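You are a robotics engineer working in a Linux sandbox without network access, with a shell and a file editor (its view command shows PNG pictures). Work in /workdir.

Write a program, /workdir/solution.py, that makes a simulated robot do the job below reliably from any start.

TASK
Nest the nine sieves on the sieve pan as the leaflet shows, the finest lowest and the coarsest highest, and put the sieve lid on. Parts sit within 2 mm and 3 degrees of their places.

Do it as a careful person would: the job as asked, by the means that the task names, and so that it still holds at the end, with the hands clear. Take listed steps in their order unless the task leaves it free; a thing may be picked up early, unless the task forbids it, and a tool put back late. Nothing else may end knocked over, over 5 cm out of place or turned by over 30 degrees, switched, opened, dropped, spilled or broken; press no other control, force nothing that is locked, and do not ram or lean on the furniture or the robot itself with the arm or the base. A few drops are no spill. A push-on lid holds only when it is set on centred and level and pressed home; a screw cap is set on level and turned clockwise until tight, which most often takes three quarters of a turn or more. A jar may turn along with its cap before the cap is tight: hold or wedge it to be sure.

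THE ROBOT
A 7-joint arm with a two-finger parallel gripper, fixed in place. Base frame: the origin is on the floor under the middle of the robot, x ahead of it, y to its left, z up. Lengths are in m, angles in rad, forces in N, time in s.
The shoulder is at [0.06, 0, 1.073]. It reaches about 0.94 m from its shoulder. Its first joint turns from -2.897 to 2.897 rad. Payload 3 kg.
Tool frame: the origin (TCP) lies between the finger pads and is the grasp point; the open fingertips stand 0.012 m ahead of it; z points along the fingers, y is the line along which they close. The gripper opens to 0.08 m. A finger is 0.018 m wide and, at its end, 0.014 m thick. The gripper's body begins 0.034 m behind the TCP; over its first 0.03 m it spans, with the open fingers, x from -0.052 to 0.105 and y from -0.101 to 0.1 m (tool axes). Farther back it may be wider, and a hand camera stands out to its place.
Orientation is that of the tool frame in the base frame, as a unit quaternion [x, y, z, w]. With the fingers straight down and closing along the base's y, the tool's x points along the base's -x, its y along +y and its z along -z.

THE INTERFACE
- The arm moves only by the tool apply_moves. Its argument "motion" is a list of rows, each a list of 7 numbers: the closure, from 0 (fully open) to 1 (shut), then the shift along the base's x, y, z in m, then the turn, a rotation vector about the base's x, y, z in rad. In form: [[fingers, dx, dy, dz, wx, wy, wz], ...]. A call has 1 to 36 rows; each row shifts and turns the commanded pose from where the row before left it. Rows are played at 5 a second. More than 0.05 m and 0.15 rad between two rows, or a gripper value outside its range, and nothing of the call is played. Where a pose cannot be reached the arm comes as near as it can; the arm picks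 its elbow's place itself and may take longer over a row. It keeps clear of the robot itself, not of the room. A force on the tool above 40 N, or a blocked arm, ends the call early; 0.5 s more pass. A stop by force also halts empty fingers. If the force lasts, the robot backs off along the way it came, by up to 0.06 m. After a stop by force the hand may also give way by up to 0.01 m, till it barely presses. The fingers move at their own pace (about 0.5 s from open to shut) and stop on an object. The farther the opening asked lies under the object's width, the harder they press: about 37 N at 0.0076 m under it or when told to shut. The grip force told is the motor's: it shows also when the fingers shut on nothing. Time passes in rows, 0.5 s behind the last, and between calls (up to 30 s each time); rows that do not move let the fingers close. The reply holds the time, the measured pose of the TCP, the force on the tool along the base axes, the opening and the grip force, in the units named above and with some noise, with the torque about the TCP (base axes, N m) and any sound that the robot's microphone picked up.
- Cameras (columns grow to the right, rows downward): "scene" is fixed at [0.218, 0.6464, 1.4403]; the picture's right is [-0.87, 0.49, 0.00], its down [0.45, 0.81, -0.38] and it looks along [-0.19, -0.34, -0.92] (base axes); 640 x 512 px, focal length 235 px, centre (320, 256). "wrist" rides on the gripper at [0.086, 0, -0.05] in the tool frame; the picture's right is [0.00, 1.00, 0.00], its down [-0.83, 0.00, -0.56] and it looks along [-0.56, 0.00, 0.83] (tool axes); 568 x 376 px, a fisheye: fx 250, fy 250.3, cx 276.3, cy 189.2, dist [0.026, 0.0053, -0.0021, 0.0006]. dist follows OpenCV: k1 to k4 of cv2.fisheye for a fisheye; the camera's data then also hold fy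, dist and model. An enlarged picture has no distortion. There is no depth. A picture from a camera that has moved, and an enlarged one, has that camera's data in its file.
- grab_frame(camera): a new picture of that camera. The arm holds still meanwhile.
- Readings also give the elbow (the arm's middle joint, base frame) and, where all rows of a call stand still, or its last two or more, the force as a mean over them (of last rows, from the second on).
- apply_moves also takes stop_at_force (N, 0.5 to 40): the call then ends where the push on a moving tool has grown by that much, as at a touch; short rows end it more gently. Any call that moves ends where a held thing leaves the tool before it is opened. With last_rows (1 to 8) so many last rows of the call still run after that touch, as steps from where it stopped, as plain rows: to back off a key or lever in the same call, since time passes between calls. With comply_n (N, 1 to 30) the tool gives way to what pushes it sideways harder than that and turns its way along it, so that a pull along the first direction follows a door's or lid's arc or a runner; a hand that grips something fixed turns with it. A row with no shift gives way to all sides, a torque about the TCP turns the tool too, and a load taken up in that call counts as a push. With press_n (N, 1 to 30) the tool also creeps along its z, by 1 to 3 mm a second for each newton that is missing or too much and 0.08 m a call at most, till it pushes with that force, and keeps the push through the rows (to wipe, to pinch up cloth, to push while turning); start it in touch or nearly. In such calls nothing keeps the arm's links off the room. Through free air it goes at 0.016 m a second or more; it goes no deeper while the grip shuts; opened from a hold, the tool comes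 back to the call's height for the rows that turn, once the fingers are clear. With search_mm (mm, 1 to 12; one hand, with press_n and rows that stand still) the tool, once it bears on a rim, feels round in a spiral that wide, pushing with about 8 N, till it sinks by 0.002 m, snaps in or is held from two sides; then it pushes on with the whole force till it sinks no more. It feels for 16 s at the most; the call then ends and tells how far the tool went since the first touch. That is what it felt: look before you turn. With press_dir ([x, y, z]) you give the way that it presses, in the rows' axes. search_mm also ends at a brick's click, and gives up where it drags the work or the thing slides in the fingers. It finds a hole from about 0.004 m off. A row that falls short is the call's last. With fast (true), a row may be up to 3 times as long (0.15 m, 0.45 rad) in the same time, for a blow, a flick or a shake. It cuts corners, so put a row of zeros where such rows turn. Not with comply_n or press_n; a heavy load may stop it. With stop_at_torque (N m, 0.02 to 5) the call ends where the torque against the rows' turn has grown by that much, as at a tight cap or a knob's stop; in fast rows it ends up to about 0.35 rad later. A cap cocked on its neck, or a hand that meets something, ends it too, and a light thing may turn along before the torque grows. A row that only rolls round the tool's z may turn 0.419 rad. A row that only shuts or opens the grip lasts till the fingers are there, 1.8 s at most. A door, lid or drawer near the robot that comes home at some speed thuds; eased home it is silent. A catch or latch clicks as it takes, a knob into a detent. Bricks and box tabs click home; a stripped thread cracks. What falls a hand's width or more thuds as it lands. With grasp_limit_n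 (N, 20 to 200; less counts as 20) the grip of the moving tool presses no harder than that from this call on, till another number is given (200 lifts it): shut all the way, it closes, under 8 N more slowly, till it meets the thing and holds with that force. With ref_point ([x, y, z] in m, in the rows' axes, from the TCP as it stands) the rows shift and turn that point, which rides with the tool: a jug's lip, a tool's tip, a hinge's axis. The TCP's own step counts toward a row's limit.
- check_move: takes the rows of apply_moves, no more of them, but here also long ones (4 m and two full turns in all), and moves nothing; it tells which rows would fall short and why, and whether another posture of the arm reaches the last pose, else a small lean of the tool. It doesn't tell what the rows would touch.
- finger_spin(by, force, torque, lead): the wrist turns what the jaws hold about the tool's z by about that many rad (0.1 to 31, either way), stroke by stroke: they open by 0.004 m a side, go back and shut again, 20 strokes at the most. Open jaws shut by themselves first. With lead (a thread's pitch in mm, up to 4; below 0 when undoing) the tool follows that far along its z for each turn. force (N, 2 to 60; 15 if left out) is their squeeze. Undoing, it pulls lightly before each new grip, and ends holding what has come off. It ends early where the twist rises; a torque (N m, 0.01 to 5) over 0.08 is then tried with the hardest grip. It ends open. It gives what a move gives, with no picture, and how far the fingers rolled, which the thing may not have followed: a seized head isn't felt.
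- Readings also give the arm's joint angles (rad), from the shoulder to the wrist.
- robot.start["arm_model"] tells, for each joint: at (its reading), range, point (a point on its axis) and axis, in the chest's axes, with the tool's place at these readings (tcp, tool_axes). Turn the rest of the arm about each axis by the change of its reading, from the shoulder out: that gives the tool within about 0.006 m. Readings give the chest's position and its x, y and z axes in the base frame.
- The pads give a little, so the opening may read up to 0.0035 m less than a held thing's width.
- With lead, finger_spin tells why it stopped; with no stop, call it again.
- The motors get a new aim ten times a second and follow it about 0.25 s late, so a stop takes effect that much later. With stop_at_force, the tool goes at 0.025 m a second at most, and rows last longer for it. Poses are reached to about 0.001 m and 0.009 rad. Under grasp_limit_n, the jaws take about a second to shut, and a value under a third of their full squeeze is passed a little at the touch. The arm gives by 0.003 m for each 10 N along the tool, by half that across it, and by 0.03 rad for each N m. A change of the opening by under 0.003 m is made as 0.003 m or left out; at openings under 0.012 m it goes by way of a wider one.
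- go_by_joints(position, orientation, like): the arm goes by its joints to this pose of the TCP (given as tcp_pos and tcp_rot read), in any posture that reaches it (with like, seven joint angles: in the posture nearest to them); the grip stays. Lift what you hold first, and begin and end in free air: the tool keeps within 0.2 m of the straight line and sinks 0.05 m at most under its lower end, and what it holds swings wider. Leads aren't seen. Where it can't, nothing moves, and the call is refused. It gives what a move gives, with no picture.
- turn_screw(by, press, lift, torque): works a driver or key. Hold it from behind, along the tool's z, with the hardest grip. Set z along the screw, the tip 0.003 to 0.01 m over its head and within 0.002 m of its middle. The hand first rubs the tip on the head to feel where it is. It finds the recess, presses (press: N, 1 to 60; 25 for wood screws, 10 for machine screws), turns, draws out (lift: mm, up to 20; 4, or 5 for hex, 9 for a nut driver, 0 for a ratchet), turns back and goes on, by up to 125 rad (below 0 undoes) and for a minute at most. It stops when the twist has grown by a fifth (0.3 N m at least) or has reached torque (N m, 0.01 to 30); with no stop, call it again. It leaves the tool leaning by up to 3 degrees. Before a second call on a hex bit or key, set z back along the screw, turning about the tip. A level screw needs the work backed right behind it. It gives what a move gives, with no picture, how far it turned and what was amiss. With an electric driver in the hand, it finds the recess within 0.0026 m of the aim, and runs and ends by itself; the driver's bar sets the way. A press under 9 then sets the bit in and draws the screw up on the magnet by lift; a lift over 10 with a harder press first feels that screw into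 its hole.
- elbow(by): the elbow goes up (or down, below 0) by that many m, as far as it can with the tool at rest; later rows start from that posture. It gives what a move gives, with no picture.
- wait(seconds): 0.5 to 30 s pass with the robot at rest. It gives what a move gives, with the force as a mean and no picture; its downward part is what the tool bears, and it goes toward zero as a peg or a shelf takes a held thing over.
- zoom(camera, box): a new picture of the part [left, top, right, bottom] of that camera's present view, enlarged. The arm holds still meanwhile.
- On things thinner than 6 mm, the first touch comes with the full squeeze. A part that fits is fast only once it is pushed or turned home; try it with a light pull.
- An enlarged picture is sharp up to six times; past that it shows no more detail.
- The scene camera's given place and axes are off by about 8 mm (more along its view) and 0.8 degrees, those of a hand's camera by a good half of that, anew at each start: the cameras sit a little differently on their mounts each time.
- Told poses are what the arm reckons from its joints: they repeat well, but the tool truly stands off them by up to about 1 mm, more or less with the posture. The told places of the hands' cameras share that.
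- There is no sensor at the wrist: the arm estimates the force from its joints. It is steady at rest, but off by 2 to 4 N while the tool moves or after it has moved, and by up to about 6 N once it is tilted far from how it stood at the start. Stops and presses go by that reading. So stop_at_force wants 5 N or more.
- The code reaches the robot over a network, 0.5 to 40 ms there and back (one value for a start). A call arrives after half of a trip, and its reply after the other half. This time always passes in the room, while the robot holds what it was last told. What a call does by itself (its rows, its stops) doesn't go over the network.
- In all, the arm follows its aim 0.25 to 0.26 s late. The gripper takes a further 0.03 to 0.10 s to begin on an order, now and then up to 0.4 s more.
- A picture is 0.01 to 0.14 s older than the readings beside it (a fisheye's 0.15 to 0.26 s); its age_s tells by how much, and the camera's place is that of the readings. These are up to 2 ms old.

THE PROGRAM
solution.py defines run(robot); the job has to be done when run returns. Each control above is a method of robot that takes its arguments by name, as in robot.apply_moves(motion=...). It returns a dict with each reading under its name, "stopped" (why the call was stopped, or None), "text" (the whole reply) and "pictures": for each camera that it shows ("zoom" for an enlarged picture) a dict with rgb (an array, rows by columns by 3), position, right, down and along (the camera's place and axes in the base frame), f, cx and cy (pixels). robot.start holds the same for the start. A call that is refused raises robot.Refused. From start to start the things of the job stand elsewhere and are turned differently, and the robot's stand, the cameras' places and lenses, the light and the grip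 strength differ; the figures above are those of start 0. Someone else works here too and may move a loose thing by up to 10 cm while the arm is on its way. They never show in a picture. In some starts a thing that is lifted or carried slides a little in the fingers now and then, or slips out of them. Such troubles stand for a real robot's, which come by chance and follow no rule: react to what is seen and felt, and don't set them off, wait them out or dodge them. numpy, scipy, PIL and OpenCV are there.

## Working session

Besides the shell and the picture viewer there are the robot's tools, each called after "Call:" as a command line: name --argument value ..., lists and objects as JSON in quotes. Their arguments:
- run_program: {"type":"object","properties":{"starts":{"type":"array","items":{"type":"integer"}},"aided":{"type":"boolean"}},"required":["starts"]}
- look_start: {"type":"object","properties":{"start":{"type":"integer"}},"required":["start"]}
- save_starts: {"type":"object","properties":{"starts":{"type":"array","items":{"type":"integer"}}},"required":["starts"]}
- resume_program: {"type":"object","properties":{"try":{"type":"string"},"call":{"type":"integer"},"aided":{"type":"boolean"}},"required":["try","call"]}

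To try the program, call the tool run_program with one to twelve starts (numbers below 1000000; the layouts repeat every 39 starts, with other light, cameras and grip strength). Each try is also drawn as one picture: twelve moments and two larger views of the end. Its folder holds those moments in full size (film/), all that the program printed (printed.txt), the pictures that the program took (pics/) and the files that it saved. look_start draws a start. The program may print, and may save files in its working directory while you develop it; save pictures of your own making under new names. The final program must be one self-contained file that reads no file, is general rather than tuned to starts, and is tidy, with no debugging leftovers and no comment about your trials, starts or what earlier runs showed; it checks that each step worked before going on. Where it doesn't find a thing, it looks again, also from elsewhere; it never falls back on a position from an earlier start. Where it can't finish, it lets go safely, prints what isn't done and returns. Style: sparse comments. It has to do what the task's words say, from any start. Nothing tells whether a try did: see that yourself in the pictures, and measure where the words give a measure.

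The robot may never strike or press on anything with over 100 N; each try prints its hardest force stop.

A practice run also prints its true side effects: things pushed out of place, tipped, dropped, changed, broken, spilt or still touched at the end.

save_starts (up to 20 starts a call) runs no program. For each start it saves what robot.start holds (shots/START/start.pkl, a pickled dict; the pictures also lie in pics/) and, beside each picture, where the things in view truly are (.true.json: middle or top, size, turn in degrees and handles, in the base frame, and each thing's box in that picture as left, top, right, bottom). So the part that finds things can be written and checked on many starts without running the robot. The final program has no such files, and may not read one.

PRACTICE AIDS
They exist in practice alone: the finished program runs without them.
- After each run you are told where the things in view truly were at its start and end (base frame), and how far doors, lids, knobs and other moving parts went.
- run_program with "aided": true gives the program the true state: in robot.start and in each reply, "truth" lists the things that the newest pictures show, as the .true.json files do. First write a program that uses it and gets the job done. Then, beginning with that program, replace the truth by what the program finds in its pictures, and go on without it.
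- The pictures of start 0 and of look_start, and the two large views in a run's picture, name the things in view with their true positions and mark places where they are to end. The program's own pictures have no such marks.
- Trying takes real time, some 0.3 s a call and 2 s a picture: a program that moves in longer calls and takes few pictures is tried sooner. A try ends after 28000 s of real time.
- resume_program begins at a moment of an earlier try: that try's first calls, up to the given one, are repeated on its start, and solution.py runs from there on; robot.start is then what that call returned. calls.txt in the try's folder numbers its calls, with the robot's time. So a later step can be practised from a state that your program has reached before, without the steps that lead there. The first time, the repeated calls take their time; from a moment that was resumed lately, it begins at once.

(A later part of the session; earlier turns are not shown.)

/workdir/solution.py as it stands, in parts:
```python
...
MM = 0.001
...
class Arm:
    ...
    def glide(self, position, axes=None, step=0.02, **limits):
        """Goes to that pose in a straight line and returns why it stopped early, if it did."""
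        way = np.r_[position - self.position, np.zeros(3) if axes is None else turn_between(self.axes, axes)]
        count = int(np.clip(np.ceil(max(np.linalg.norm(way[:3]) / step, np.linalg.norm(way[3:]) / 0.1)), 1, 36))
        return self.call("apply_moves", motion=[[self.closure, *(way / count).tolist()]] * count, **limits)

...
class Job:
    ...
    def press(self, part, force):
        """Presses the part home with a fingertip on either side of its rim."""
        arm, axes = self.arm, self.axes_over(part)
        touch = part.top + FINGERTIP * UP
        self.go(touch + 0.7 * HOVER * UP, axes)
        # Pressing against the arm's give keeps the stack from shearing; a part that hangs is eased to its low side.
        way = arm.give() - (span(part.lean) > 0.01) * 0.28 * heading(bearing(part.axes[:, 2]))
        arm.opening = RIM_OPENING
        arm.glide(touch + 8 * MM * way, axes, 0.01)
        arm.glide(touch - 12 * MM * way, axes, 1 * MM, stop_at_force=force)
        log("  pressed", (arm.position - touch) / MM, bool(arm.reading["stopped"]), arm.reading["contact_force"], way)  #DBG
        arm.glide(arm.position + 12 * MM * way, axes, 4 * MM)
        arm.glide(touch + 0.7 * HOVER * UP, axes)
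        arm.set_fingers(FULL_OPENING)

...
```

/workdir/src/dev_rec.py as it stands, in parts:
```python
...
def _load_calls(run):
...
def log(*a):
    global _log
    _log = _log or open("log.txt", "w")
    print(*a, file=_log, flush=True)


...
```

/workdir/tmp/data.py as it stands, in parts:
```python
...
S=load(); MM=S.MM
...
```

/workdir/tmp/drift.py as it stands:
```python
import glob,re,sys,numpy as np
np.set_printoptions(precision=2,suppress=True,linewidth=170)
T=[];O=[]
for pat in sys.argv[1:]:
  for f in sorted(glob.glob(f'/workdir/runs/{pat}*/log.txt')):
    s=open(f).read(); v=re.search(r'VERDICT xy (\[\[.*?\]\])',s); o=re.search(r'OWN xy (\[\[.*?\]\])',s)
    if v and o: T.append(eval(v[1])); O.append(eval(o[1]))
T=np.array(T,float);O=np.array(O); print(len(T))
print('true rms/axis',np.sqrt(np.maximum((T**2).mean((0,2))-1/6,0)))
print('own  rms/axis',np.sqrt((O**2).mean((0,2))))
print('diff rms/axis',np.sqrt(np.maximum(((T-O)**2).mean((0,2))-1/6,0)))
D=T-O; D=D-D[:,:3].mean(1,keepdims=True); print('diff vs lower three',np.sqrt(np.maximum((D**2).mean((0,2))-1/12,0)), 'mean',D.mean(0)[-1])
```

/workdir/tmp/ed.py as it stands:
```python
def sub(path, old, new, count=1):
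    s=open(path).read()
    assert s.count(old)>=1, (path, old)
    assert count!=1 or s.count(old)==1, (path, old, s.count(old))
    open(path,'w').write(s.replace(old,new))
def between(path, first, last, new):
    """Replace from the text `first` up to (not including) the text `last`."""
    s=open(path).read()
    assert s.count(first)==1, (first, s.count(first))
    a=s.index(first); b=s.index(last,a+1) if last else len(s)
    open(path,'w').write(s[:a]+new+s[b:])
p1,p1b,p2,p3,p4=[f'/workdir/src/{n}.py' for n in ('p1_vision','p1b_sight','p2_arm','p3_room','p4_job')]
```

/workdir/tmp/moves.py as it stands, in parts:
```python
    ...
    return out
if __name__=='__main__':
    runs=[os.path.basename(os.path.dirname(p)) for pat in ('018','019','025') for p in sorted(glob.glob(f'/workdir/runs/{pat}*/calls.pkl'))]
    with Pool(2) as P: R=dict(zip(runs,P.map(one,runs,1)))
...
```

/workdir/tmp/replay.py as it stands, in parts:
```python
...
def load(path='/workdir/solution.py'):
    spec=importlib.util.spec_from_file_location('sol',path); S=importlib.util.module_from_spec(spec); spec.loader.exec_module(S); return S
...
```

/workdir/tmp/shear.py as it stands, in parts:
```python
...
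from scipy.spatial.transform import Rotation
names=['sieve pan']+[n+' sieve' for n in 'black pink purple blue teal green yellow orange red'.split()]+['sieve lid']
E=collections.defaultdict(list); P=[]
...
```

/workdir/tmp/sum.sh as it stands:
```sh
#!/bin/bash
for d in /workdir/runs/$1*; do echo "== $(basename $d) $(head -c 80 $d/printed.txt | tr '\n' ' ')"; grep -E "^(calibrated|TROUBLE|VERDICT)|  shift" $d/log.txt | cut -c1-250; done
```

Call:
run_program --starts '[37,24,42,49,56,60,66,73]' --aided true

```text
start 37: the program ran to its end; ended at 497 s after 516 calls; force stops 0; side effects: none; picture: runs/026_start37/film.png
truly, at the start (base frame, m): sieve pan middle [0.355, 0.566, 0.755], turned -51.0 degrees; black sieve middle [0.651, 0.35, 0.756], turned 156.0 degrees; pink sieve middle [0.228, 0.609, 0.756], turned -67.0 degrees; purple sieve middle [0.535, 0.479, 0.756], turned 57.0 degrees; blue sieve middle [0.236, 0.447, 0.756], turned -66.0 degrees; teal sieve middle [0.328, 0.336, 0.756], turned -157.0 degrees; green sieve middle [0.365, 0.721, 0.756], turned -139.0 degrees; yellow sieve middle [0.425, 0.413, 0.756], turned -56.0 degrees; orange sieve middle [0.077, 0.662, 0.756], turned -176.0 degrees; red sieve middle [0.249, 0.808, 0.756], turned -151.0 degrees; sieve lid middle [0.503, 0.205, 0.754], turned -85.0 degrees; blue lead middle [0.625, 0.054, 0.743]; yellow lead middle [0.685, 0.114, 0.743]; blue plug middle [0.692, -0.043, 0.747], turned 46.0 degrees; blue plug middle [0.722, -0.013, 0.747], turned -136.0 degrees; yellow plug middle [0.752, 0.017, 0.747], turned 46.0 degrees
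truly, at the end (base frame, m): sieve pan middle [0.356, 0.566, 0.755], turned -51.0 degrees; black sieve middle [0.356, 0.567, 0.779], turned -51.0 degrees; pink sieve middle [0.356, 0.567, 0.805], turned -52.0 degrees; purple sieve middle [0.356, 0.567, 0.831], turned 129.0 degrees; blue sieve middle [0.355, 0.567, 0.857], turned -51.0 degrees; teal sieve middle [0.356, 0.567, 0.883], turned 129.0 degrees; green sieve middle [0.356, 0.567, 0.909], turned -51.0 degrees; yellow sieve middle [0.355, 0.567, 0.935], turned -51.0 degrees; orange sieve middle [0.355, 0.567, 0.961], turned 128.0 degrees; red sieve middle [0.356, 0.567, 0.987], turned 129.0 degrees; sieve lid middle [0.356, 0.566, 1.011], turned -46.0 degrees; sieve leaflet middle [0.544, 0.769, 0.873], turned -44.0 degrees

start 24: the program ran to its end; ended at 535 s after 531 calls; force stops 0; side effects: none; picture: runs/026_start24/film.png
truly, at the start (base frame, m): sieve pan middle [0.594, 0.37, 0.755], turned -153.0 degrees; black sieve middle [0.721, 0.233, 0.756], turned 118.0 degrees; pink sieve middle [0.25, 0.513, 0.756], turned 63.0 degrees; purple sieve middle [0.65, 0.476, 0.756], turned -134.0 degrees; blue sieve middle [0.158, 0.598, 0.756], turned -151.0 degrees; teal sieve middle [0.528, 0.274, 0.756], turned 56.0 degrees; green sieve middle [0.577, 0.604, 0.756], turned 64.0 degrees; yellow sieve middle [0.783, 0.373, 0.756], turned -5.0 degrees; orange sieve middle [0.497, 0.685, 0.756], turned -138.0 degrees; red sieve middle [0.424, 0.583, 0.756], turned -43.0 degrees; sieve lid middle [0.408, 0.363, 0.754], turned -179.0 degrees
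truly, at the end (base frame, m): sieve pan middle [0.594, 0.37, 0.755], turned -153.0 degrees; black sieve middle [0.594, 0.37, 0.779], turned -153.0 degrees; pink sieve middle [0.594, 0.37, 0.805], turned 27.0 degrees; purple sieve middle [0.594, 0.37, 0.831], turned -153.0 degrees; blue sieve middle [0.594, 0.37, 0.857], turned 27.0 degrees; teal sieve middle [0.594, 0.37, 0.883], turned 27.0 degrees; green sieve middle [0.595, 0.37, 0.909], turned 28.0 degrees; yellow sieve middle [0.595, 0.369, 0.935], turned 27.0 degrees; orange sieve middle [0.594, 0.369, 0.961], turned -153.0 degrees; red sieve middle [0.594, 0.369, 0.987], turned -153.0 degrees; sieve lid middle [0.594, 0.368, 1.011], turned 152.0 degrees; sieve leaflet middle [0.781, 0.646, 0.873], turned -43.0 degrees

start 42: the program ran to its end; ended at 644 s after 693 calls; force stops 0; side effects: none; picture: runs/026_start42/film.png
truly, at the start (base frame, m): sieve pan middle [0.146, 0.593, 0.755], turned -32.0 degrees; black sieve middle [0.598, 0.266, 0.756], turned 111.0 degrees; pink sieve middle [0.211, 0.424, 0.756], turned 18.0 degrees; purple sieve middle [0.451, 0.561, 0.756], turned 37.0 degrees; blue sieve middle [0.234, 0.755, 0.756], turned -12.0 degrees; teal sieve middle [0.356, 0.261, 0.756], turned -35.0 degrees; green sieve middle [0.353, 0.63, 0.756], turned 50.0 degrees; yellow sieve middle [0.628, 0.427, 0.756], turned 145.0 degrees; orange sieve middle [0.073, 0.477, 0.756], turned 148.0 degrees; red sieve middle [0.329, 0.506, 0.756], turned 40.0 degrees; sieve lid middle [0.488, 0.401, 0.754], turned -56.0 degrees
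truly, at the end (base frame, m): sieve pan middle [0.146, 0.594, 0.755], turned -32.0 degrees; black sieve middle [0.147, 0.594, 0.779], turned 148.0 degrees; pink sieve middle [0.147, 0.594, 0.805], turned -32.0 degrees; purple sieve middle [0.147, 0.593, 0.831], turned 148.0 degrees; blue sieve middle [0.146, 0.594, 0.857], turned -32.0 degrees; teal sieve middle [0.146, 0.594, 0.883], turned -32.0 degrees; green sieve middle [0.146, 0.594, 0.909], turned 148.0 degrees; yellow sieve middle [0.146, 0.594, 0.935], turned 148.0 degrees; orange sieve middle [0.146, 0.594, 0.961], turned 148.0 degrees; red sieve middle [0.146, 0.594, 0.987], turned -32.0 degrees; sieve lid middle [0.147, 0.594, 1.011], turned -25.0 degrees; height gauge middle [0.102, 1.022, 1.057], turned 135.0 degrees

start 49: the program ran to its end; ended at 539 s after 552 calls; force stops 0; side effects: none; picture: runs/026_start49/film.png
truly, at the start (base frame, m): sieve pan middle [0.349, 0.589, 0.755], turned -15.0 degrees; black sieve middle [0.65, 0.421, 0.756], turned -83.0 degrees; pink sieve middle [0.232, 0.515, 0.756], turned 156.0 degrees; purple sieve middle [0.582, 0.523, 0.756], turned 136.0 degrees; blue sieve middle [0.216, 0.81, 0.756], turned 79.0 degrees; teal sieve middle [0.355, 0.416, 0.756], turned -25.0 degrees; green sieve middle [0.46, 0.67, 0.756], turned -136.0 degrees; yellow sieve middle [0.486, 0.446, 0.756], turned -38.0 degrees; orange sieve middle [0.092, 0.694, 0.756], turned -85.0 degrees; red sieve middle [0.252, 0.665, 0.756], turned -59.0 degrees; sieve lid middle [0.574, 0.255, 0.754], turned -18.0 degrees
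truly, at the end (base frame, m): sieve pan middle [0.349, 0.589, 0.755], turned -15.0 degrees; black sieve middle [0.348, 0.589, 0.779], turned -15.0 degrees; pink sieve middle [0.348, 0.589, 0.805], turned 165.0 degrees; purple sieve middle [0.348, 0.589, 0.831], turned 165.0 degrees; blue sieve middle [0.348, 0.589, 0.857], turned -15.0 degrees; teal sieve middle [0.348, 0.589, 0.883], turned -15.0 degrees; green sieve middle [0.348, 0.589, 0.909], turned 165.0 degrees; yellow sieve middle [0.348, 0.589, 0.935], turned -15.0 degrees; orange sieve middle [0.348, 0.589, 0.961], turned -15.0 degrees; red sieve middle [0.349, 0.589, 0.987], turned -15.0 degrees; sieve lid middle [0.349, 0.589, 1.011], turned 12.0 degrees; sieve leaflet middle [0.626, 0.776, 0.873], turned -37.0 degrees

start 56: the program ran to its end; ended at 469 s after 449 calls; force stops 0; side effects: none; picture: runs/026_start56/film.png
truly, at the start (base frame, m): sieve pan middle [0.322, 0.518, 0.755], turned -54.0 degrees; black sieve middle [0.597, 0.441, 0.756], turned -137.0 degrees; pink sieve middle [0.215, 0.426, 0.756], turned 157.0 degrees; purple sieve middle [0.493, 0.493, 0.756], turned -47.0 degrees; blue sieve middle [0.165, 0.76, 0.756], turned 130.0 degrees; teal sieve middle [0.313, 0.343, 0.756], turned -33.0 degrees; green sieve middle [0.415, 0.615, 0.756], turned -28.0 degrees; yellow sieve middle [0.397, 0.412, 0.756], turned -50.0 degrees; orange sieve middle [0.088, 0.629, 0.756], turned -177.0 degrees; red sieve middle [0.241, 0.606, 0.756], turned -52.0 degrees; sieve lid middle [0.512, 0.187, 0.754], turned -152.0 degrees
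truly, at the end (base frame, m): sieve pan middle [0.322, 0.518, 0.755], turned -54.0 degrees; black sieve middle [0.322, 0.518, 0.779], turned -54.0 degrees; pink sieve middle [0.321, 0.518, 0.805], turned 126.0 degrees; purple sieve middle [0.321, 0.518, 0.831], turned -54.0 degrees; blue sieve middle [0.321, 0.519, 0.857], turned 126.0 degrees; teal sieve middle [0.322, 0.519, 0.883], turned -54.0 degrees; green sieve middle [0.322, 0.518, 0.909], turned -54.0 degrees; yellow sieve middle [0.322, 0.518, 0.935], turned -54.0 degrees; orange sieve middle [0.321, 0.519, 0.961], turned 126.0 degrees; red sieve middle [0.322, 0.519, 0.987], turned -54.0 degrees; sieve lid middle [0.321, 0.519, 1.011], turned -122.0 degrees; sieve leaflet middle [0.553, 0.74, 0.873], turned -40.0 degrees

start 60: the program ran to its end; ended at 486 s after 498 calls; force stops 0; side effects: none; picture: runs/026_start60/film.png
truly, at the start (base frame, m): sieve pan middle [0.56, 0.423, 0.755], turned -67.0 degrees; black sieve middle [0.694, 0.284, 0.756], turned 12.0 degrees; pink sieve middle [0.179, 0.592, 0.756], turned 47.0 degrees; purple sieve middle [0.647, 0.501, 0.756], turned -134.0 degrees; blue sieve middle [0.374, 0.751, 0.756], turned -137.0 degrees; teal sieve middle [0.511, 0.292, 0.756], turned -150.0 degrees; green sieve middle [0.368, 0.597, 0.756], turned 13.0 degrees; yellow sieve middle [0.429, 0.372, 0.756], turned -131.0 degrees; orange sieve middle [0.26, 0.673, 0.756], turned -89.0 degrees; red sieve middle [0.473, 0.52, 0.756], turned 74.0 degrees; sieve lid middle [0.637, 0.176, 0.754], turned 49.0 degrees
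truly, at the end (base frame, m): sieve pan middle [0.561, 0.424, 0.755], turned -67.0 degrees; black sieve middle [0.561, 0.423, 0.779], turned 113.0 degrees; pink sieve middle [0.561, 0.423, 0.805], turned -67.0 degrees; purple sieve middle [0.561, 0.424, 0.831], turned -67.0 degrees; blue sieve middle [0.561, 0.424, 0.857], turned 113.0 degrees; teal sieve middle [0.561, 0.423, 0.883], turned -67.0 degrees; green sieve middle [0.561, 0.424, 0.909], turned -67.0 degrees; yellow sieve middle [0.561, 0.424, 0.935], turned -67.0 degrees; orange sieve middle [0.561, 0.423, 0.961], turned -67.0 degrees; red sieve middle [0.56, 0.424, 0.987], turned 113.0 degrees; sieve lid middle [0.56, 0.424, 1.011], turned 78.0 degrees; sieve leaflet middle [0.699, 0.723, 0.873], turned -36.0 degrees

start 66: the program ran to its end; ended at 495 s after 505 calls; force stops 0; side effects: none; picture: runs/026_start66/film.png
truly, at the start (base frame, m): sieve pan middle [0.493, 0.427, 0.755], turned 113.0 degrees; black sieve middle [0.633, 0.175, 0.756], turned 119.0 degrees; pink sieve middle [0.241, 0.385, 0.756], turned 101.0 degrees; purple sieve middle [0.68, 0.318, 0.756], turned 16.0 degrees; blue sieve middle [0.246, 0.628, 0.756], turned 44.0 degrees; teal sieve middle [0.529, 0.26, 0.756], turned 152.0 degrees; green sieve middle [0.418, 0.588, 0.756], turned -140.0 degrees; yellow sieve middle [0.403, 0.328, 0.756], turned -109.0 degrees; orange sieve middle [0.158, 0.529, 0.756], turned 33.0 degrees; red sieve middle [0.297, 0.494, 0.756], turned -40.0 degrees; sieve lid middle [0.438, 0.173, 0.754], turned -87.0 degrees; sieve leaflet middle [0.687, 0.61, 0.873], turned -44.0 degrees
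truly, at the end (base frame, m): sieve pan middle [0.494, 0.428, 0.755], turned 112.0 degrees; black sieve middle [0.494, 0.428, 0.779], turned 112.0 degrees; pink sieve middle [0.493, 0.428, 0.805], turned 113.0 degrees; purple sieve middle [0.494, 0.428, 0.831], turned 113.0 degrees; blue sieve middle [0.494, 0.429, 0.857], turned -67.0 degrees; teal sieve middle [0.493, 0.429, 0.883], turned 112.0 degrees; green sieve middle [0.494, 0.428, 0.909], turned -68.0 degrees; yellow sieve middle [0.494, 0.428, 0.935], turned -68.0 degrees; orange sieve middle [0.494, 0.429, 0.961], turned -67.0 degrees; red sieve middle [0.493, 0.428, 0.987], turned -67.0 degrees; sieve lid middle [0.493, 0.428, 1.011], turned -58.0 degrees; sieve leaflet middle [0.687, 0.61, 0.873], turned -44.0 degrees

start 73: the program ran to its end; ended at 546 s after 516 calls; force stops 0; side effects: none; picture: runs/026_start73/film.png
truly, at the start (base frame, m): sieve pan middle [0.645, 0.069, 0.755], turned -102.0 degrees; black sieve middle [0.796, -0.317, 0.756], turned 142.0 degrees; pink sieve middle [0.575, 0.217, 0.756], turned -89.0 degrees; purple sieve middle [0.796, -0.115, 0.756], turned -25.0 degrees; blue sieve middle [0.876, 0.327, 0.756], turned 103.0 degrees; teal sieve middle [0.589, -0.08, 0.756], turned -41.0 degrees; green sieve middle [0.838, 0.178, 0.756], turned -90.0 degrees; yellow sieve middle [0.794, 0.017, 0.756], turned -171.0 degrees; orange sieve middle [0.599, 0.356, 0.756], turned 4.0 degrees; red sieve middle [0.681, 0.201, 0.756], turned -108.0 degrees; sieve lid middle [0.655, -0.296, 0.754], turned 87.0 degrees
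truly, at the end (base frame, m): sieve pan middle [0.645, 0.069, 0.755], turned -102.0 degrees; black sieve middle [0.645, 0.069, 0.779], turned 78.0 degrees; pink sieve middle [0.645, 0.069, 0.805], turned -102.0 degrees; purple sieve middle [0.645, 0.069, 0.831], turned 78.0 degrees; blue sieve middle [0.646, 0.069, 0.857], turned 78.0 degrees; teal sieve middle [0.646, 0.069, 0.883], turned -102.0 degrees; green sieve middle [0.645, 0.069, 0.909], turned -102.0 degrees; yellow sieve middle [0.645, 0.069, 0.935], turned -102.0 degrees; orange sieve middle [0.646, 0.069, 0.961], turned -102.0 degrees; red sieve middle [0.646, 0.069, 0.987], turned -102.0 degrees; sieve lid middle [0.645, 0.069, 1.011], turned 117.0 degrees
truly, parts that move: height gauge probe slides from 0 (shut) to 75 (open) mm: 0 at the start, 0 to 0 on the way, 0 at the end
```

```bash
cd /workdir/tmp; ./sum.sh 026 | grep -v calibrated | cut -c1-200; cat > j3.py <<'E'
import glob,re,sys,numpy as np
np.set_printoptions(precision=2,suppress=True,linewidth=170)
def vec(s,key): return np.array(re.search(key+r' \[([^\]]*)\]',s)[1].split(),float)
rows=[];D=[]
for pat in sys.argv[1:]:
  for f in sorted(glob.glob(f'/workdir/runs/{pat}*/log.txt')):
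    for l in open(f):
        if l.startswith('STEP'): name=l.split()[1]
        if l.startswith('  pause'): pause=vec(l,'pause'); bias=vec(l,'bias')
        if l.startswith('  lowered'): low=vec(l,'lowered'); first=True
        if 'SIGHT' in l and float(l.split()[2])>0.7 and int(l.split()[4])>=20: D.append(vec(l,'drift'))
        if 'INSPECT' in l:
            if first and name not in('lid','black'): rows.append([*bias,*pause[:2],*low[:2],*vec(l,'offset')[:2],np.hypot(*vec(l,'lean'))>0.6])
            first=False
R=np.array(rows); g=R[:,8]==0
print(len(R),'hang',R[:,8].mean(),'rms bias,pause,low,off',np.sqrt((R[:,:8]**2).mean(0)))
A=np.c_[R[g,:2].ravel(),R[g,2:4].ravel(),R[g,4:6].ravel()]; c=np.linalg.lstsq(A,R[g,6:8].ravel(),rcond=None)[0]; print(c,np.std(R[g,6:8].ravel()-A@c))
print('low vs pause',np.polyfit(R[:,2:4].ravel(),R[:,4:6].ravel(),1), 'sight drift rms',np.sqrt((np.array(D)**2).mean(0)),'max',np.hypot(*np.array(D).T).max())
E
python j3.py 026; python drift.py 026; python drift.py 025; grep -E "SIGHT|INSPECT|pressed|pause|lowered" ../runs/026_start24/log.txt | tail -22 | cut -c1-170
```

```text
== 026_start24 
  shift yellow gap 25 [60.  57.3  0. ]
TROUBLE the lid is not where it was call 399 at [0.41 0.36 0.82] 
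  shift lid gap 15 [340.   57.3  10. ]
VERDICT xy [[0, 0], [0, 0], [0, 0], [0, 0], [0, 0], [1, 0], [1, -1], [0, -1], [0, -1], [0, -2]] dz [0, 0, 0, 0, 0, 0, 0, 0, 0, 0] tilt [0, 0, 0, 0, 0, 0, 0, 0, 0, 0, 0] yaw [0, 0, 0, 0, 0, 1, 0, 0, 0]
== 026_start37 
  shift green gap 17 [  0.  -57.3   0. ]
TROUBLE the fingers have lost the part call 255 at [0.33 0.51 0.93] 
VERDICT xy [[0, 1], [0, 1], [0, 1], [-1, 1], [0, 1], [0, 1], [-1, 1], [-1, 1], [0, 1], [0, 0]] dz [0, 0, 0, 0, 0, 0, 0, 0, 0, 0] tilt [0, 0, 0, 0, 0, 0, 0, 0, 0, 0, 0] yaw [0, -1, 0, 0, 0, 0, 0, -1, 0
== 026_start42 
TROUBLE the fingers have lost the part call 253 at [0.34 0.59 0.82] 
TROUBLE the fingers have lost the part call 447 at [0.37 0.52 1.  ] 
VERDICT xy [[1, 0], [1, 0], [1, -1], [0, 0], [0, 0], [0, 0], [0, 0], [0, 0], [0, 0], [1, 0]] dz [0, 0, 0, 0, 0, 0, 0, 0, 0, 0] tilt [0, 0, 0, 0, 0, 0, 0, 0, 0, 0, 0] yaw [0, 0, 0, 0, 0, 0, 0, 0, 0]
== 026_start49 
  shift green gap 25 [  0.  -57.3   0. ]
  shift red gap 25 [  0.  -57.3   0. ]
TROUBLE the red sieve is not where it was call 395 at [0.12 0.63 0.82] 
VERDICT xy [[-1, 0], [-1, 0], [-1, 0], [-1, 0], [-1, 0], [-1, 0], [-1, 0], [-1, 0], [0, 0], [0, 0]] dz [0, 0, 0, 0, 0, 0, 0, 0, 0, 0] tilt [0, 0, 0, 0, 0, 0, 0, 0, 0, 0, 0] yaw [0, 0, 0, 0, 0, 0, 0, 0
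== 026_start56 
  shift green gap 25 [  0.  -57.3   0. ]
  shift red gap 25 [  0.  -57.3   0. ]
VERDICT xy [[0, 0], [-1, 0], [-1, 0], [-1, 1], [0, 1], [0, 0], [0, 0], [-1, 1], [0, 1], [-1, 1]] dz [0, 0, 0, 0, 0, 0, 0, 0, 0, 0] tilt [0, 0, 0, 0, 0, 0, 0, 0, 0, 0, 0] yaw [0, 0, 0, 0, 0, 0, 0, 0, 0
== 026_start60 
TROUBLE the fingers have lost the part call 357 at [0.44 0.54 0.82] 
VERDICT xy [[0, -1], [0, -1], [0, 0], [0, 0], [0, -1], [0, 0], [0, 0], [0, -1], [-1, 0], [-1, 0]] dz [0, 0, 0, 0, 0, 0, 0, 0, 0, 0] tilt [0, 0, 0, 0, 0, 0, 0, 0, 0, 0, 0] yaw [0, 0, 0, 0, 0, 0, 0, 0, 
== 026_start66 
TROUBLE the yellow sieve is not where it was call 94 at [0.35 0.39 0.84] 
VERDICT xy [[0, 0], [-1, 0], [0, 0], [0, 1], [-1, 1], [0, 0], [0, 0], [0, 1], [-1, 0], [-1, 0]] dz [0, 0, 0, 0, 0, 0, 0, 0, 0, 0] tilt [0, 0, 0, 0, 0, 0, 0, 0, 0, 0, 0] yaw [0, 1, 1, 1, 0, 0, 0, 1, 1]
== 026_start73 
  shift blue gap 11 [160.   57.3 -32. ]
  shift yellow gap 23 [  0.  -57.3   0. ]
  shift red gap 25 [  0.  -57.3   0. ]
  shift black gap 5 [ 0.  57.3  0. ]
VERDICT xy [[0, 0], [0, 0], [0, 0], [1, 0], [1, 0], [0, 0], [0, 0], [1, 0], [1, 0], [0, 0]] dz [0, 0, 0, 0, 0, 0, 0, 0, 0, 0] tilt [0, 0, 0, 0, 0, 0, 0, 0, 0, 0, 0] yaw [0, 0, 0, 0, 0, 0, 0, 0, 0]
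64 hang 0.140625 rms bias,pause,low,off [0.29 0.28 0.39 0.42 0.33 0.38 0.25 0.29]
[ 0.51 -0.21  0.48] 0.17103386339910875
low vs pause [-0.03  0.05] sight drift rms [0.43 0.39] max 1.1132834320154055
8
true rms/axis [0.29 0.46 0.38 0.52 0.52 0.14 0.38 0.63 0.46 0.63]
own  rms/axis [0.19 0.67 0.58 0.43 0.46 0.33 0.35 0.32 0.41 0.44]
diff rms/axis [0.14 0.57 0.4  0.51 0.36 0.   0.   0.42 0.37 0.51]
diff vs lower three [0.36 0.15 0.   0.41 0.37 0.33 0.43 0.48 0.57 0.63] mean [ 0.12 -0.1 ]
6
true rms/axis [0.41 0.5  0.91 0.76 0.96 0.91 0.87 1.08 0.82 0.65]
own  rms/axis [0.34 0.49 0.59 0.61 0.52 0.39 0.43 0.48 0.35 0.2 ]
diff rms/axis [0.48 0.73 0.9  0.66 0.92 0.72 0.63 0.76 0.6  0.57]
diff vs lower three [0.18 0.   0.04 0.25 0.48 0.41 0.22 0.29 0.51 0.4 ] mean [ 0.07 -0.14]
  SIGHT sup 0.77 rows 22 chain [-1.03 -0.47] raw [-0.05 -0.16] drift [ 0.1  -0.33] lean [-1.63 -1.47] TRUE [ 0. -1.]
  pause [ 0.09 -0.38  2.19] False bias [0.33 0.16]
  lowered [ 0.39 -0.08  0.19] False [-1.5, -0.3, 4.3] [-0.19, -0.11, 0.19]
  INSPECT sup 0.94 offset [ 0.3   0.33 -0.07] drift [-0.03  0.17] lean [-0.02 -0.09] turn 0.6 q 0.36 | true 893-926 tilt 0 err [-0.4 -0.4] lab -0.2
  SIGHT sup 0.85 rows 39 chain [-0.13 -0.07] raw [0.45 0.24] drift [0.65 0.09] lean [-1.18 -1.54] TRUE [1. 0.]
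  pause [ 0.42 -0.25  2.43] False bias [-0.53 -0.28]
  lowered [ 0.42 -0.05  0.23] False [-2.6, -0.4, 4.4] [-0.21, -0.31, 0.09]
  INSPECT sup 0.96 offset [-0.28 -0.22 -0.21] drift [0.28 0.07] lean [-0.12 -0.15] turn 0.0 q 0.37 | true 919-952 tilt 0 err [0.6 0.5] lab 0.1
  SIGHT sup 0.90 rows 32 chain [ 0.18 -0.18] raw [ 0.13 -0.02] drift [ 0.38 -0.28] lean [-1.63 -1.6 ] TRUE [ 0. -1.]
  pause [ 0.43 -0.25  2.11] False bias [-0.48  0.03]
  lowered [-0.07 -0.65 -0.09] False [-2.6, -0.7, 2.7] [-0.13, -0.18, 0.15]
  INSPECT sup 0.99 offset [-0.52 -0.16 -0.35] drift [-0.04 -0.2 ] lean [-0.16 -0.13] turn 0.1 q 0.40 | true 945-978 tilt 0 err [ 0.1 -0.1] lab 0.0
  SIGHT sup 0.63 rows 35 chain [-0.14 -0.44] raw [-0.8 -0.4] drift [-0.5  -0.74] lean [-1.85 -1.67] TRUE [ 0. -1.]
  pause [0.19 0.52 1.69] False bias [0.04 0.2 ]
  lowered [-0.61  0.02 -0.31] False [-2.4, 2.1, 3.0] [-0.31, -0.34, 0.12]
  INSPECT sup 0.99 offset [-0.53  0.24 -0.46] drift [-0.56  0.04] lean [-0.13 -0.04] turn 0.2 q 0.37 | true 971-1004 tilt 0 err [-0.3  0.1] lab -0.1
  SIGHT sup 0.76 rows 34 chain [-0.67 -0.2 ] raw [-0.93 -0.15] drift [-0.6  -0.59] lean [-2.08 -1.6 ] TRUE [ 0. -1.]
  pause [-0.06 -0.18  3.26] False bias [0.49 0.34]
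  lowered [-0.46 -0.28 -0.24] False [-1.8, 1.9, 3.8] [-0.43, -0.09, 0.28]
  INSPECT sup 0.96 offset [-0.05  0.01 -0.32] drift [-0.55 -0.33] lean [0.08 0.  ] turn 0.0 q 0.00 | true 997-1026 tilt 0 err [0.  0.1]
  pressed [ 0.3  -0.46 -1.36] False [-3.9, 2.6, 17.0] [0.07 0.05 1.  ]
  INSPECT sup 0.94 offset [ 0.11 -0.28 -0.33] drift [-0.38 -0.62] lean [ 0.13 -0.04] turn 0.0 q 0.00 | true 997-1026 tilt 0 err [0.3 0.5]
```

```bash
cd /workdir/tmp; for r in 37 42 60; do echo == $r; grep -A9 "TROUBLE" ../runs/026_start$r/log.txt | grep -v "^  grip\|stack sup\|miss \[" | cut -c1-170; done; python - <<'E'
from data import *
import collections
c=collections.Counter()
for run in ['026_start24','026_start42','026_start37']:
    for i,(n,kw,r) in enumerate(S._load_calls(run)):
        t=r.get('text','')
        m=re.search(r'(?i)(sound|heard|click|thud)[^\n]*',t)
        if m: print(run,i,n,kw.get('stop_at_force'),m[0][:100])
        if kw.get('stop_at_force',0)>20: print(run,i,r['stopped'],r['contact_force'])
E
cat e2.py; cat ../exp.sh
```

```text
== 37
TROUBLE the fingers have lost the part call 255 at [0.33 0.51 0.93] 
STEP teal t 259.7 call 255
STEP teal t 263.3 call 258
survey 16 bench 740.1 mount [-0.31  1.84  5.98 -7.39 -4.07  1.15] missing [] labels 5
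STEP teal t 292.9 call 340
  plan teal options 10 gap 18 90.0 1.0
  measure teal sieve sup 0.97 moved [0.17 0.21 0.24] lean [0. 0.] label -146.4 q 0.21 | true 740-773 tilt 0 err [0.1 0.2] lab 0.6
== 42
TROUBLE the fingers have lost the part call 253 at [0.34 0.59 0.82] 
STEP green t 259.1 call 253
STEP green t 262.7 call 256
survey 15 bench 739.6 mount [ 0.07  4.35  8.34  7.71 -3.62 -2.02] missing [] labels 3
STEP green t 294.0 call 337
  plan green options 34 gap 22 160.0 1.0
  measure green sieve sup 1.00 moved [ 0.58 -0.44  0.6 ] lean [0. 0.] label -41.5 q 0.35 | true 740-773 tilt 0 err [-0.6 -0.6] lab 0.5
--
TROUBLE the fingers have lost the part call 447 at [0.37 0.52 1.  ] 
STEP red t 429.2 call 447
STEP red t 432.8 call 450
survey 4 bench 739.6 mount [ 0.07  4.35  8.34  7.71 -3.62 -2.02] missing [] labels 1
STEP red t 462.4 call 524
  plan red options 17 gap 14 80.0 1.0
  measure red upturned sup 0.91 moved [2.99 1.33 1.33] lean [ 0.59 -0.43] label False 
  lay on side: gap 12
== 60
TROUBLE the fingers have lost the part call 357 at [0.44 0.54 0.82] 
STEP red t 364.6 call 357
STEP red t 368.2 call 360
survey 6 bench 740.2 mount [-2.77 -2.72 -1.76 -8.44 -2.57 -1.88] missing [] labels 1
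STEP red t 399.9 call 431
  plan red options 31 gap 25 20.0 1.0
  measure red sieve sup 1.00 moved [-0.16  0.07  0.2 ] lean [0. 0.] label 163.0 q 0.36 | true 740-773 tilt 0 err [ 0.1 -0.5] lab -0.0
026_start24 525 None [-3.9, 2.6, 17.0]
026_start42 447 go_by_joints None heard: thud
026_start42 687 None [-0.2, -0.7, 20.5]
026_start37 255 go_by_joints None heard: thud
026_start37 510 None [-1.7, -0.8, 20.6]


_nest, _push, _dropped = Job.nest, Job.push_over, set()


def _dropping_nest(self):
    """Practice only: leaves some parts lying badly on purpose, to exercise the recovery."""
    held, arm, room = self.held, self.arm, self.room
    name = held.name
    how = {"pink": "lean", "blue": "side", "green": "on", "orange": "stack", "lid": "stack"}.get(name)
    if not how or name in _dropped:
        return _nest(self)
    _dropped.add(name)
    dice = np.random.default_rng(int(abs(self.middle[0]) * 1e5) + ORDER.index(name))
    others = [p for p in room.loose.values() if p.kind == "sieve"]
    spots = [s for s, _ in self.free_spots(held)][:5]
    for _ in range(300):
        way = heading(dice.uniform(-np.pi, np.pi))
        axes = tool_axes(dice.uniform(-np.pi, np.pi), -1.35 if how == "side" else 0.0)
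        if how == "side":
            spot = spots[dice.integers(len(spots))] + 16 * MM * UP
        elif how == "stack":
            spot = room.stack[-1].top + dice.uniform(0.004, 0.014) * way + (HEIGHT[held.kind] / 2 + 8 * MM) * UP
        else:
            other = others[dice.integers(len(others))]
            spot = other.top + (dice.uniform(0.045, 0.065) if how == "lean" else dice.uniform(0.002, 0.025)) * way + 22 * MM * UP
            if how == "lean" and gap_to_columns(spot - 0.04 * UP, room.columns(but=other.name)) < 0.05:
                continue
        position = spot - axes @ arm.axes.T @ (held.middle - arm.position)
        if self.room_at(position[None], axes[None], 0.03, room.columns(), [])[0] > (0.002 if how == "side" else 0.015):
            break
    else:
        log("NO DROP", how)
        return _nest(self)
    self.go(position + 0.05 * UP, axes)
    arm.glide(position, axes, 0.005, stop_at_force=9)
    arm.set_fingers(OPENING[held.kind])
    arm.glide(position - 0.05 * axes[:, 2], axes)
    arm.call("wait", seconds=2)
    self.camera.take()
    log("DROPPED", name, how, spot, true_of(held), "call", arm.robot.count)
    raise Trouble("dropped on purpose")


Job.nest = _dropping_nest
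#!/bin/bash
cd /workdir; cat src/p1_vision.py src/p1b_sight.py src/p2_arm.py src/p3_room.py src/p4_job.py src/dev_rec.py src/dev_exp_base.py $1 > solution.py; python -m py_compile solution.py
```

```bash
cd /workdir/tmp; python - <<'E'
import pickle,numpy as np
R=pickle.load(open('moves.pkl','rb'))
for run,C in R.items():
    print(run,[(c['kw']['stop_at_force'],bool(c['stop']),c['F'][2]) for c in C if c['kw'].get('stop_at_force',0)>25],end='; ')
E
echo; grep -h -o "heard: [a-z]*" ../runs/0*/calls.txt | sort | uniq -c; grep -h "pressed" ../runs/0{04,05,06,07,09}*/log.txt | head -12 | cut -c1-120
```

```text
018_start0 [(26.0, False, 24.7)]; 018_start1 [(26.0, False, 23.2)]; 018_start2 [(26.0, False, 19.8)]; 018_start4 [(26.0, False, 17.6)]; 018_start6 [(26.0, False, 21.3)]; 018_start7 []; 019_start11 []; 019_start12 [(26.0, True, 2.9), (32.0, False, 22.0), (27.0, False, 18.0)]; 019_start13 [(27.0, False, 16.0)]; 019_start14 []; 019_start16 [(26.0, True, 4.1), (27.0, False, 25.0)]; 019_start18 []; 019_start19 []; 019_start22 []; 019_start23 [(26.0, False, 20.9), (27.0, False, 22.9)]; 019_start24 [(27.0, False, 19.2)]; 019_start25 [(27.0, False, 26.0)]; 019_start9 [(26.0, False, 19.7), (27.0, False, 19.2)]; 025_start24 [(27.0, False, 20.6)]; 025_start31 [(27.0, False, 25.1)]; 025_start36 [(27.0, False, 22.1)]; 025_start37 [(27.0, False, 19.3)]; 025_start38 [(27.0, False, 23.5)]; 025_start6 [(27.0, False, 19.0)]; grep: ../runs/004*/log.txt: No such file or directory
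grep: ../runs/005*/log.txt: No such file or directory
grep: ../runs/006*/log.txt: No such file or directory
grep: ../runs/007*/log.txt: No such file or directory
```

```bash
cd /workdir/tmp; cat > lidpress.py <<'E'
from data import *
from multiprocessing import Pool
names=['sieve pan']+[n+' sieve' for n in 'black pink purple blue teal green yellow orange red'.split()]+['sieve lid']
def one(run):
    T={};out=[];pend=None
    for i,(n,kw,r) in enumerate(S._load_calls(run)):
        if kw.get('stop_at_force',0)>25: pend=(i,dict(T))
        T.update({t['name']:t['centre'] for t in r.get('truth') or []})
        if pend and i==pend[0]+4:
            d=np.array([np.subtract(T[k],pend[1][k])[:2]*1000 for k in names]); pend=None
            out.append(d)
    return out
if __name__=='__main__':
    runs=[os.path.basename(os.path.dirname(p)) for pat in ('025','026') for p in sorted(glob.glob(f'/workdir/runs/{pat}*/calls.pkl'))]
    with Pool(2) as P: D=np.array(sum(P.map(one,runs,1),[]))
    print(len(D),'mean abs change per level',abs(D).mean((0,2))); print(D[:,-1].round().tolist())
E
python lidpress.py
```

```text
14 mean abs change per level [0.   0.   0.04 0.04 0.04 0.07 0.07 0.11 0.07 0.04 0.18]
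[[0.0, 1.0], [1.0, 0.0], [0.0, 0.0], [0.0, 0.0], [0.0, -1.0], [0.0, 0.0], [0.0, -1.0], [0.0, 0.0], [0.0, 0.0], [0.0, 0.0], [-1.0, 0.0], [0.0, 0.0], [0.0, 0.0], [0.0, 0.0]]
```

```bash
cd /workdir/tmp; python - <<'E'
from ed import *
sub(p4,'arm.glide(touch - 12 * MM * way, axes, 1 * MM, stop_at_force=force)','arm.glide(touch - 16 * MM * way, axes, 1 * MM, stop_at_force=force)')
sub(p4,'arm.glide(arm.position + 12 * MM * way, axes, 4 * MM)','arm.glide(arm.position + 16 * MM * way, axes, 4 * MM)')
E
cat ../src/dev_exp_base.py; cd ..; ./exp.sh tmp/e2.py; wc -l solution.py
```

```text
def dev_job(robot, run):
    """A job set up from the truth, for experiments that resume an earlier try."""
    import re
    global _robot
    past = _load_calls(run)
    rec = _robot = Recorder(robot)
    rec.start = _decoded(past[0][2])
    job = Job(rec)
    job.arm.reading = robot.start
    job.arm.settled = False
    line = re.findall(r'calibrated bench (\S+) mount \[(.*)\]', open(f'/workdir/runs/{run}/log.txt').read())[0]
    job.camera.mount[:] = np.array(line[1].split(), float) * MM
    job.room.bench, job.calibrated = float(line[0]) * MM, True
    truth = {}
    for _, _, r in past:
        if r.get("time_s", 0) > robot.start["time_s"] + 0.01:
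            break
        truth.update({t["name"]: t for t in r.get("truth") or []})
    rec.truth = truth
    tops = []
    for name in ORDER:
        t = true_of(Part(name, [0, 0, 0]))
        part = Part(name, [*t["centre"][:2], t["foot_top_z"][0] + HEIGHT[kind_of(name)]]).but(label=None if name == "lid" else np.radians(t["yaw"] - 90))
        if name == "pan" or t["foot_top_z"][0] > 0.76:
            job.room.stack.append(part)
        else:
            job.room.loose[name] = part
    first = [t["centre"][:2] for _, _, r in past[:80] for t in r.get("truth") or [] if t["name"].endswith(" sieve")]
    job.area, job.middle = Delaunay(first), np.r_[(np.min(first, 0) + np.max(first, 0)) / 2, 0.773]
    return job
1867 solution.py
```

Call:
run_program --starts '[32,35,41,47,53,68]' --aided true

```text
start 32: the program ran to its end; ended at 855 s after 776 calls; force stops 0; side effects: none; picture: runs/027_start32/film.png
truly, at the start (base frame, m): sieve pan middle [0.441, 0.242, 0.755], turned 50.0 degrees; black sieve middle [0.751, 0.076, 0.756], turned -37.0 degrees; pink sieve middle [0.303, 0.269, 0.756], turned 45.0 degrees; purple sieve middle [0.84, 0.153, 0.756], turned 170.0 degrees; blue sieve middle [0.543, 0.567, 0.756], turned -16.0 degrees; teal sieve middle [0.548, 0.036, 0.756], turned -125.0 degrees; green sieve middle [0.7, 0.294, 0.756], turned -99.0 degrees; yellow sieve middle [0.581, 0.164, 0.756], turned 35.0 degrees; orange sieve middle [0.384, 0.429, 0.756], turned 124.0 degrees; red sieve middle [0.536, 0.324, 0.756], turned 14.0 degrees; sieve lid middle [0.775, -0.071, 0.754], turned 83.0 degrees; height gauge middle [0.35, 0.774, 1.057], turned 135.0 degrees; height gauge probe middle [0.368, 0.792, 1.11], slid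 to 0.0 (shut 0.0, open 0.075)
truly, at the end (base frame, m): sieve pan middle [0.441, 0.242, 0.755], turned 50.0 degrees; black sieve middle [0.442, 0.242, 0.779], turned 50.0 degrees; pink sieve middle [0.786, 0.132, 0.774], turned 93.0 degrees; purple sieve middle [0.841, 0.153, 0.756], turned 170.0 degrees; blue sieve middle [0.543, 0.567, 0.756], turned -16.0 degrees; teal sieve middle [0.548, 0.036, 0.756], turned -125.0 degrees; green sieve middle [0.7, 0.294, 0.756], turned -99.0 degrees; yellow sieve middle [0.657, -0.015, 0.756], turned 35.0 degrees; orange sieve middle [0.384, 0.429, 0.756], turned 124.0 degrees; red sieve middle [0.638, 0.105, 0.756], turned -77.0 degrees; sieve lid middle [0.775, -0.071, 0.754], turned 83.0 degrees; sieve leaflet middle [0.847, 0.432, 0.873], turned -48.0 degrees; yellow lead middle [0.932, -0.204, 0.743]; blue lead middle [0.872, -0.264, 0.743]
truly, parts that move: height gauge probe slides from 0 (shut) to 75 (open) mm: 0 at the start, 0 to 0 on the way, 0 at the end
Not done, as a pose is out of reach. Still to go on the stack: the pink sieve, the purple sieve, the blue sieve, the teal sieve, the green sieve, the yellow sieve, the orange sieve, the red sieve, the lid.

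start 35: the program ran to its end; ended at 683 s after 671 calls; force stops 0; side effects: nest yellow on the floor; picture: runs/027_start35/film.png
truly, at the start (base frame, m): sieve pan middle [0.316, 0.426, 0.755], turned 160.0 degrees; black sieve middle [0.677, 0.45, 0.756], turned -95.0 degrees; pink sieve middle [0.213, 0.538, 0.756], turned 165.0 degrees; purple sieve middle [0.566, 0.542, 0.756], turned -178.0 degrees; blue sieve middle [0.217, 0.793, 0.756], turned -107.0 degrees; teal sieve middle [0.396, 0.555, 0.756], turned -19.0 degrees; green sieve middle [0.475, 0.651, 0.756], turned -54.0 degrees; yellow sieve middle [0.501, 0.441, 0.756], turned -51.0 degrees; orange sieve middle [0.1, 0.666, 0.756], turned 180.0 degrees; red sieve middle [0.283, 0.631, 0.756], turned -44.0 degrees; sieve lid middle [0.459, 0.306, 0.754], turned 130.0 degrees
truly, at the end (base frame, m): sieve pan middle [0.317, 0.426, 0.755], turned 160.0 degrees; black sieve middle [0.317, 0.427, 0.779], turned 160.0 degrees; pink sieve middle [0.317, 0.427, 0.805], turned 160.0 degrees; purple sieve middle [0.318, 0.427, 0.831], turned 160.0 degrees; blue sieve middle [0.318, 0.427, 0.857], turned 159.0 degrees; teal sieve middle [0.319, 0.428, 0.883], turned -21.0 degrees; green sieve middle [0.319, 0.428, 0.909], turned 160.0 degrees; yellow sieve middle [-2.8, 1.184, 0.016], turned -45.0 degrees; orange sieve middle [0.318, 0.427, 0.939], turned 160.0 degrees; red sieve middle [0.283, 0.631, 0.756], turned -44.0 degrees; sieve lid middle [0.459, 0.306, 0.754], turned 130.0 degrees
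Not done, as there is no room to set the orange sieve down. Still to go on the stack: the orange sieve, the red sieve, the lid.

start 41: the program ran to its end; ended at 832 s after 935 calls; force stops 0; side effects: none; picture: runs/027_start41/film.png
truly, at the start (base frame, m): sieve pan middle [0.353, 0.578, 0.755], turned -154.0 degrees; black sieve middle [0.584, 0.312, 0.756], turned -4.0 degrees; pink sieve middle [0.246, 0.382, 0.756], turned 133.0 degrees; purple sieve middle [0.492, 0.496, 0.756], turned 133.0 degrees; blue sieve middle [0.171, 0.744, 0.756], turned 130.0 degrees; teal sieve middle [0.325, 0.298, 0.756], turned -156.0 degrees; green sieve middle [0.299, 0.706, 0.756], turned -35.0 degrees; yellow sieve middle [0.426, 0.395, 0.756], turned 140.0 degrees; orange sieve middle [0.058, 0.664, 0.756], turned 169.0 degrees; red sieve middle [0.149, 0.563, 0.756], turned -38.0 degrees; sieve lid middle [0.478, 0.217, 0.754], turned 62.0 degrees; sieve leaflet middle [0.572, 0.691, 0.873], turned -39.0 degrees
truly, at the end (base frame, m): sieve pan middle [0.356, 0.578, 0.755], turned -155.0 degrees; black sieve middle [0.356, 0.578, 0.779], turned -155.0 degrees; pink sieve middle [0.357, 0.578, 0.805], turned -156.0 degrees; purple sieve middle [0.357, 0.577, 0.831], turned -156.0 degrees; blue sieve middle [0.358, 0.577, 0.857], turned -155.0 degrees; teal sieve middle [0.358, 0.577, 0.883], turned -156.0 degrees; green sieve middle [0.358, 0.577, 0.909], turned 24.0 degrees; yellow sieve middle [0.358, 0.577, 0.935], turned 160.0 degrees; orange sieve middle [0.358, 0.577, 0.961], turned -154.0 degrees; red sieve middle [0.358, 0.577, 0.987], turned 25.0 degrees; sieve lid middle [0.358, 0.578, 1.011], turned 111.0 degrees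; sieve leaflet middle [0.572, 0.691, 0.873], turned -39.0 degrees
truly, parts that move: height gauge probe slides from 0 (shut) to 75 (open) mm: 0 at the start, 0 to 0 on the way, 0 at the end

start 47: the program ran to its end; ended at 791 s after 843 calls; force stops 0; side effects: none; picture: runs/027_start47/film.png
truly, at the start (base frame, m): sieve pan middle [0.343, 0.385, 0.755], turned 44.0 degrees; black sieve middle [0.588, 0.22, 0.756], turned 127.0 degrees; pink sieve middle [0.186, 0.385, 0.756], turned -33.0 degrees; purple sieve middle [0.529, 0.368, 0.756], turned -116.0 degrees; blue sieve middle [0.299, 0.709, 0.756], turned -112.0 degrees; teal sieve middle [0.434, 0.297, 0.756], turned 63.0 degrees; green sieve middle [0.396, 0.544, 0.756], turned -96.0 degrees; yellow sieve middle [0.282, 0.273, 0.756], turned -74.0 degrees; orange sieve middle [0.176, 0.58, 0.756], turned -114.0 degrees; red sieve middle [0.263, 0.486, 0.756], turned -48.0 degrees; sieve lid middle [0.519, 0.133, 0.754], turned -31.0 degrees; sieve leaflet middle [0.68, 0.537, 0.873], turned -48.0 degrees
truly, at the end (base frame, m): sieve pan middle [0.343, 0.385, 0.755], turned 44.0 degrees; black sieve middle [0.343, 0.386, 0.779], turned -136.0 degrees; pink sieve middle [0.343, 0.386, 0.805], turned 44.0 degrees; purple sieve middle [0.343, 0.385, 0.831], turned -136.0 degrees; blue sieve middle [0.343, 0.385, 0.857], turned -136.0 degrees; teal sieve middle [0.343, 0.385, 0.883], turned 44.0 degrees; green sieve middle [0.343, 0.385, 0.909], turned 44.0 degrees; yellow sieve middle [0.343, 0.385, 0.935], turned -136.0 degrees; orange sieve middle [0.343, 0.385, 0.961], turned -136.0 degrees; red sieve middle [0.344, 0.385, 0.987], turned 44.0 degrees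; sieve lid middle [0.344, 0.386, 1.011], turned -124.0 degrees

start 53: the program ran to its end; ended at 886 s after 977 calls; force stops 0; side effects: none; picture: runs/027_start53/film.png
truly, at the start (base frame, m): sieve pan middle [0.362, 0.517, 0.755], turned 29.0 degrees; black sieve middle [0.475, 0.388, 0.756], turned -125.0 degrees; pink sieve middle [0.181, 0.487, 0.756], turned 141.0 degrees; purple sieve middle [0.606, 0.45, 0.756], turned -32.0 degrees; blue sieve middle [0.21, 0.792, 0.756], turned -164.0 degrees; teal sieve middle [0.292, 0.355, 0.756], turned 135.0 degrees; green sieve middle [0.355, 0.725, 0.756], turned -39.0 degrees; yellow sieve middle [0.465, 0.581, 0.756], turned -141.0 degrees; orange sieve middle [0.089, 0.627, 0.756], turned 81.0 degrees; red sieve middle [0.301, 0.63, 0.756], turned -49.0 degrees; sieve lid middle [0.555, 0.25, 0.754], turned -123.0 degrees
truly, at the end (base frame, m): sieve pan middle [0.363, 0.517, 0.755], turned 29.0 degrees; black sieve middle [0.363, 0.517, 0.779], turned -151.0 degrees; pink sieve middle [0.363, 0.517, 0.805], turned -151.0 degrees; purple sieve middle [0.364, 0.517, 0.831], turned 29.0 degrees; blue sieve middle [0.364, 0.517, 0.857], turned -150.0 degrees; teal sieve middle [0.364, 0.517, 0.883], turned -150.0 degrees; green sieve middle [0.364, 0.517, 0.909], turned 30.0 degrees; yellow sieve middle [0.363, 0.517, 0.935], turned -150.0 degrees; orange sieve middle [0.363, 0.517, 0.961], turned 29.0 degrees; red sieve middle [0.363, 0.518, 0.987], turned 29.0 degrees; sieve lid middle [0.363, 0.518, 1.011], turned -146.0 degrees; sieve leaflet middle [0.588, 0.737, 0.873], turned -47.0 degrees

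start 68: the program ran to its end; ended at 1009 s after 972 calls; force stops 0; side effects: none; picture: runs/027_start68/film.png
truly, at the start (base frame, m): sieve pan middle [0.36, 0.479, 0.755], turned 153.0 degrees; black sieve middle [0.531, 0.306, 0.756], turned 121.0 degrees; pink sieve middle [0.164, 0.538, 0.756], turned -61.0 degrees; purple sieve middle [0.548, 0.477, 0.756], turned -135.0 degrees; blue sieve middle [0.208, 0.762, 0.756], turned -76.0 degrees; teal sieve middle [0.277, 0.335, 0.756], turned -51.0 degrees; green sieve middle [0.375, 0.701, 0.756], turned 126.0 degrees; yellow sieve middle [0.44, 0.397, 0.756], turned -58.0 degrees; orange sieve middle [0.041, 0.627, 0.756], turned -128.0 degrees; red sieve middle [0.291, 0.586, 0.756], turned -23.0 degrees; sieve lid middle [0.393, 0.28, 0.754], turned 57.0 degrees
truly, at the end (base frame, m): sieve pan middle [0.36, 0.479, 0.755], turned 153.0 degrees; black sieve middle [0.36, 0.48, 0.779], turned 153.0 degrees; pink sieve middle [0.359, 0.479, 0.805], turned 153.0 degrees; purple sieve middle [0.36, 0.48, 0.831], turned 153.0 degrees; blue sieve middle [0.359, 0.48, 0.857], turned 153.0 degrees; teal sieve middle [0.36, 0.48, 0.883], turned -27.0 degrees; green sieve middle [0.36, 0.479, 0.909], turned 153.0 degrees; yellow sieve middle [0.36, 0.48, 0.935], turned -26.0 degrees; orange sieve middle [0.36, 0.48, 0.961], turned 153.0 degrees; red sieve middle [0.36, 0.48, 0.987], turned -27.0 degrees; sieve lid middle [0.36, 0.479, 1.011], turned -167.0 degrees
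```

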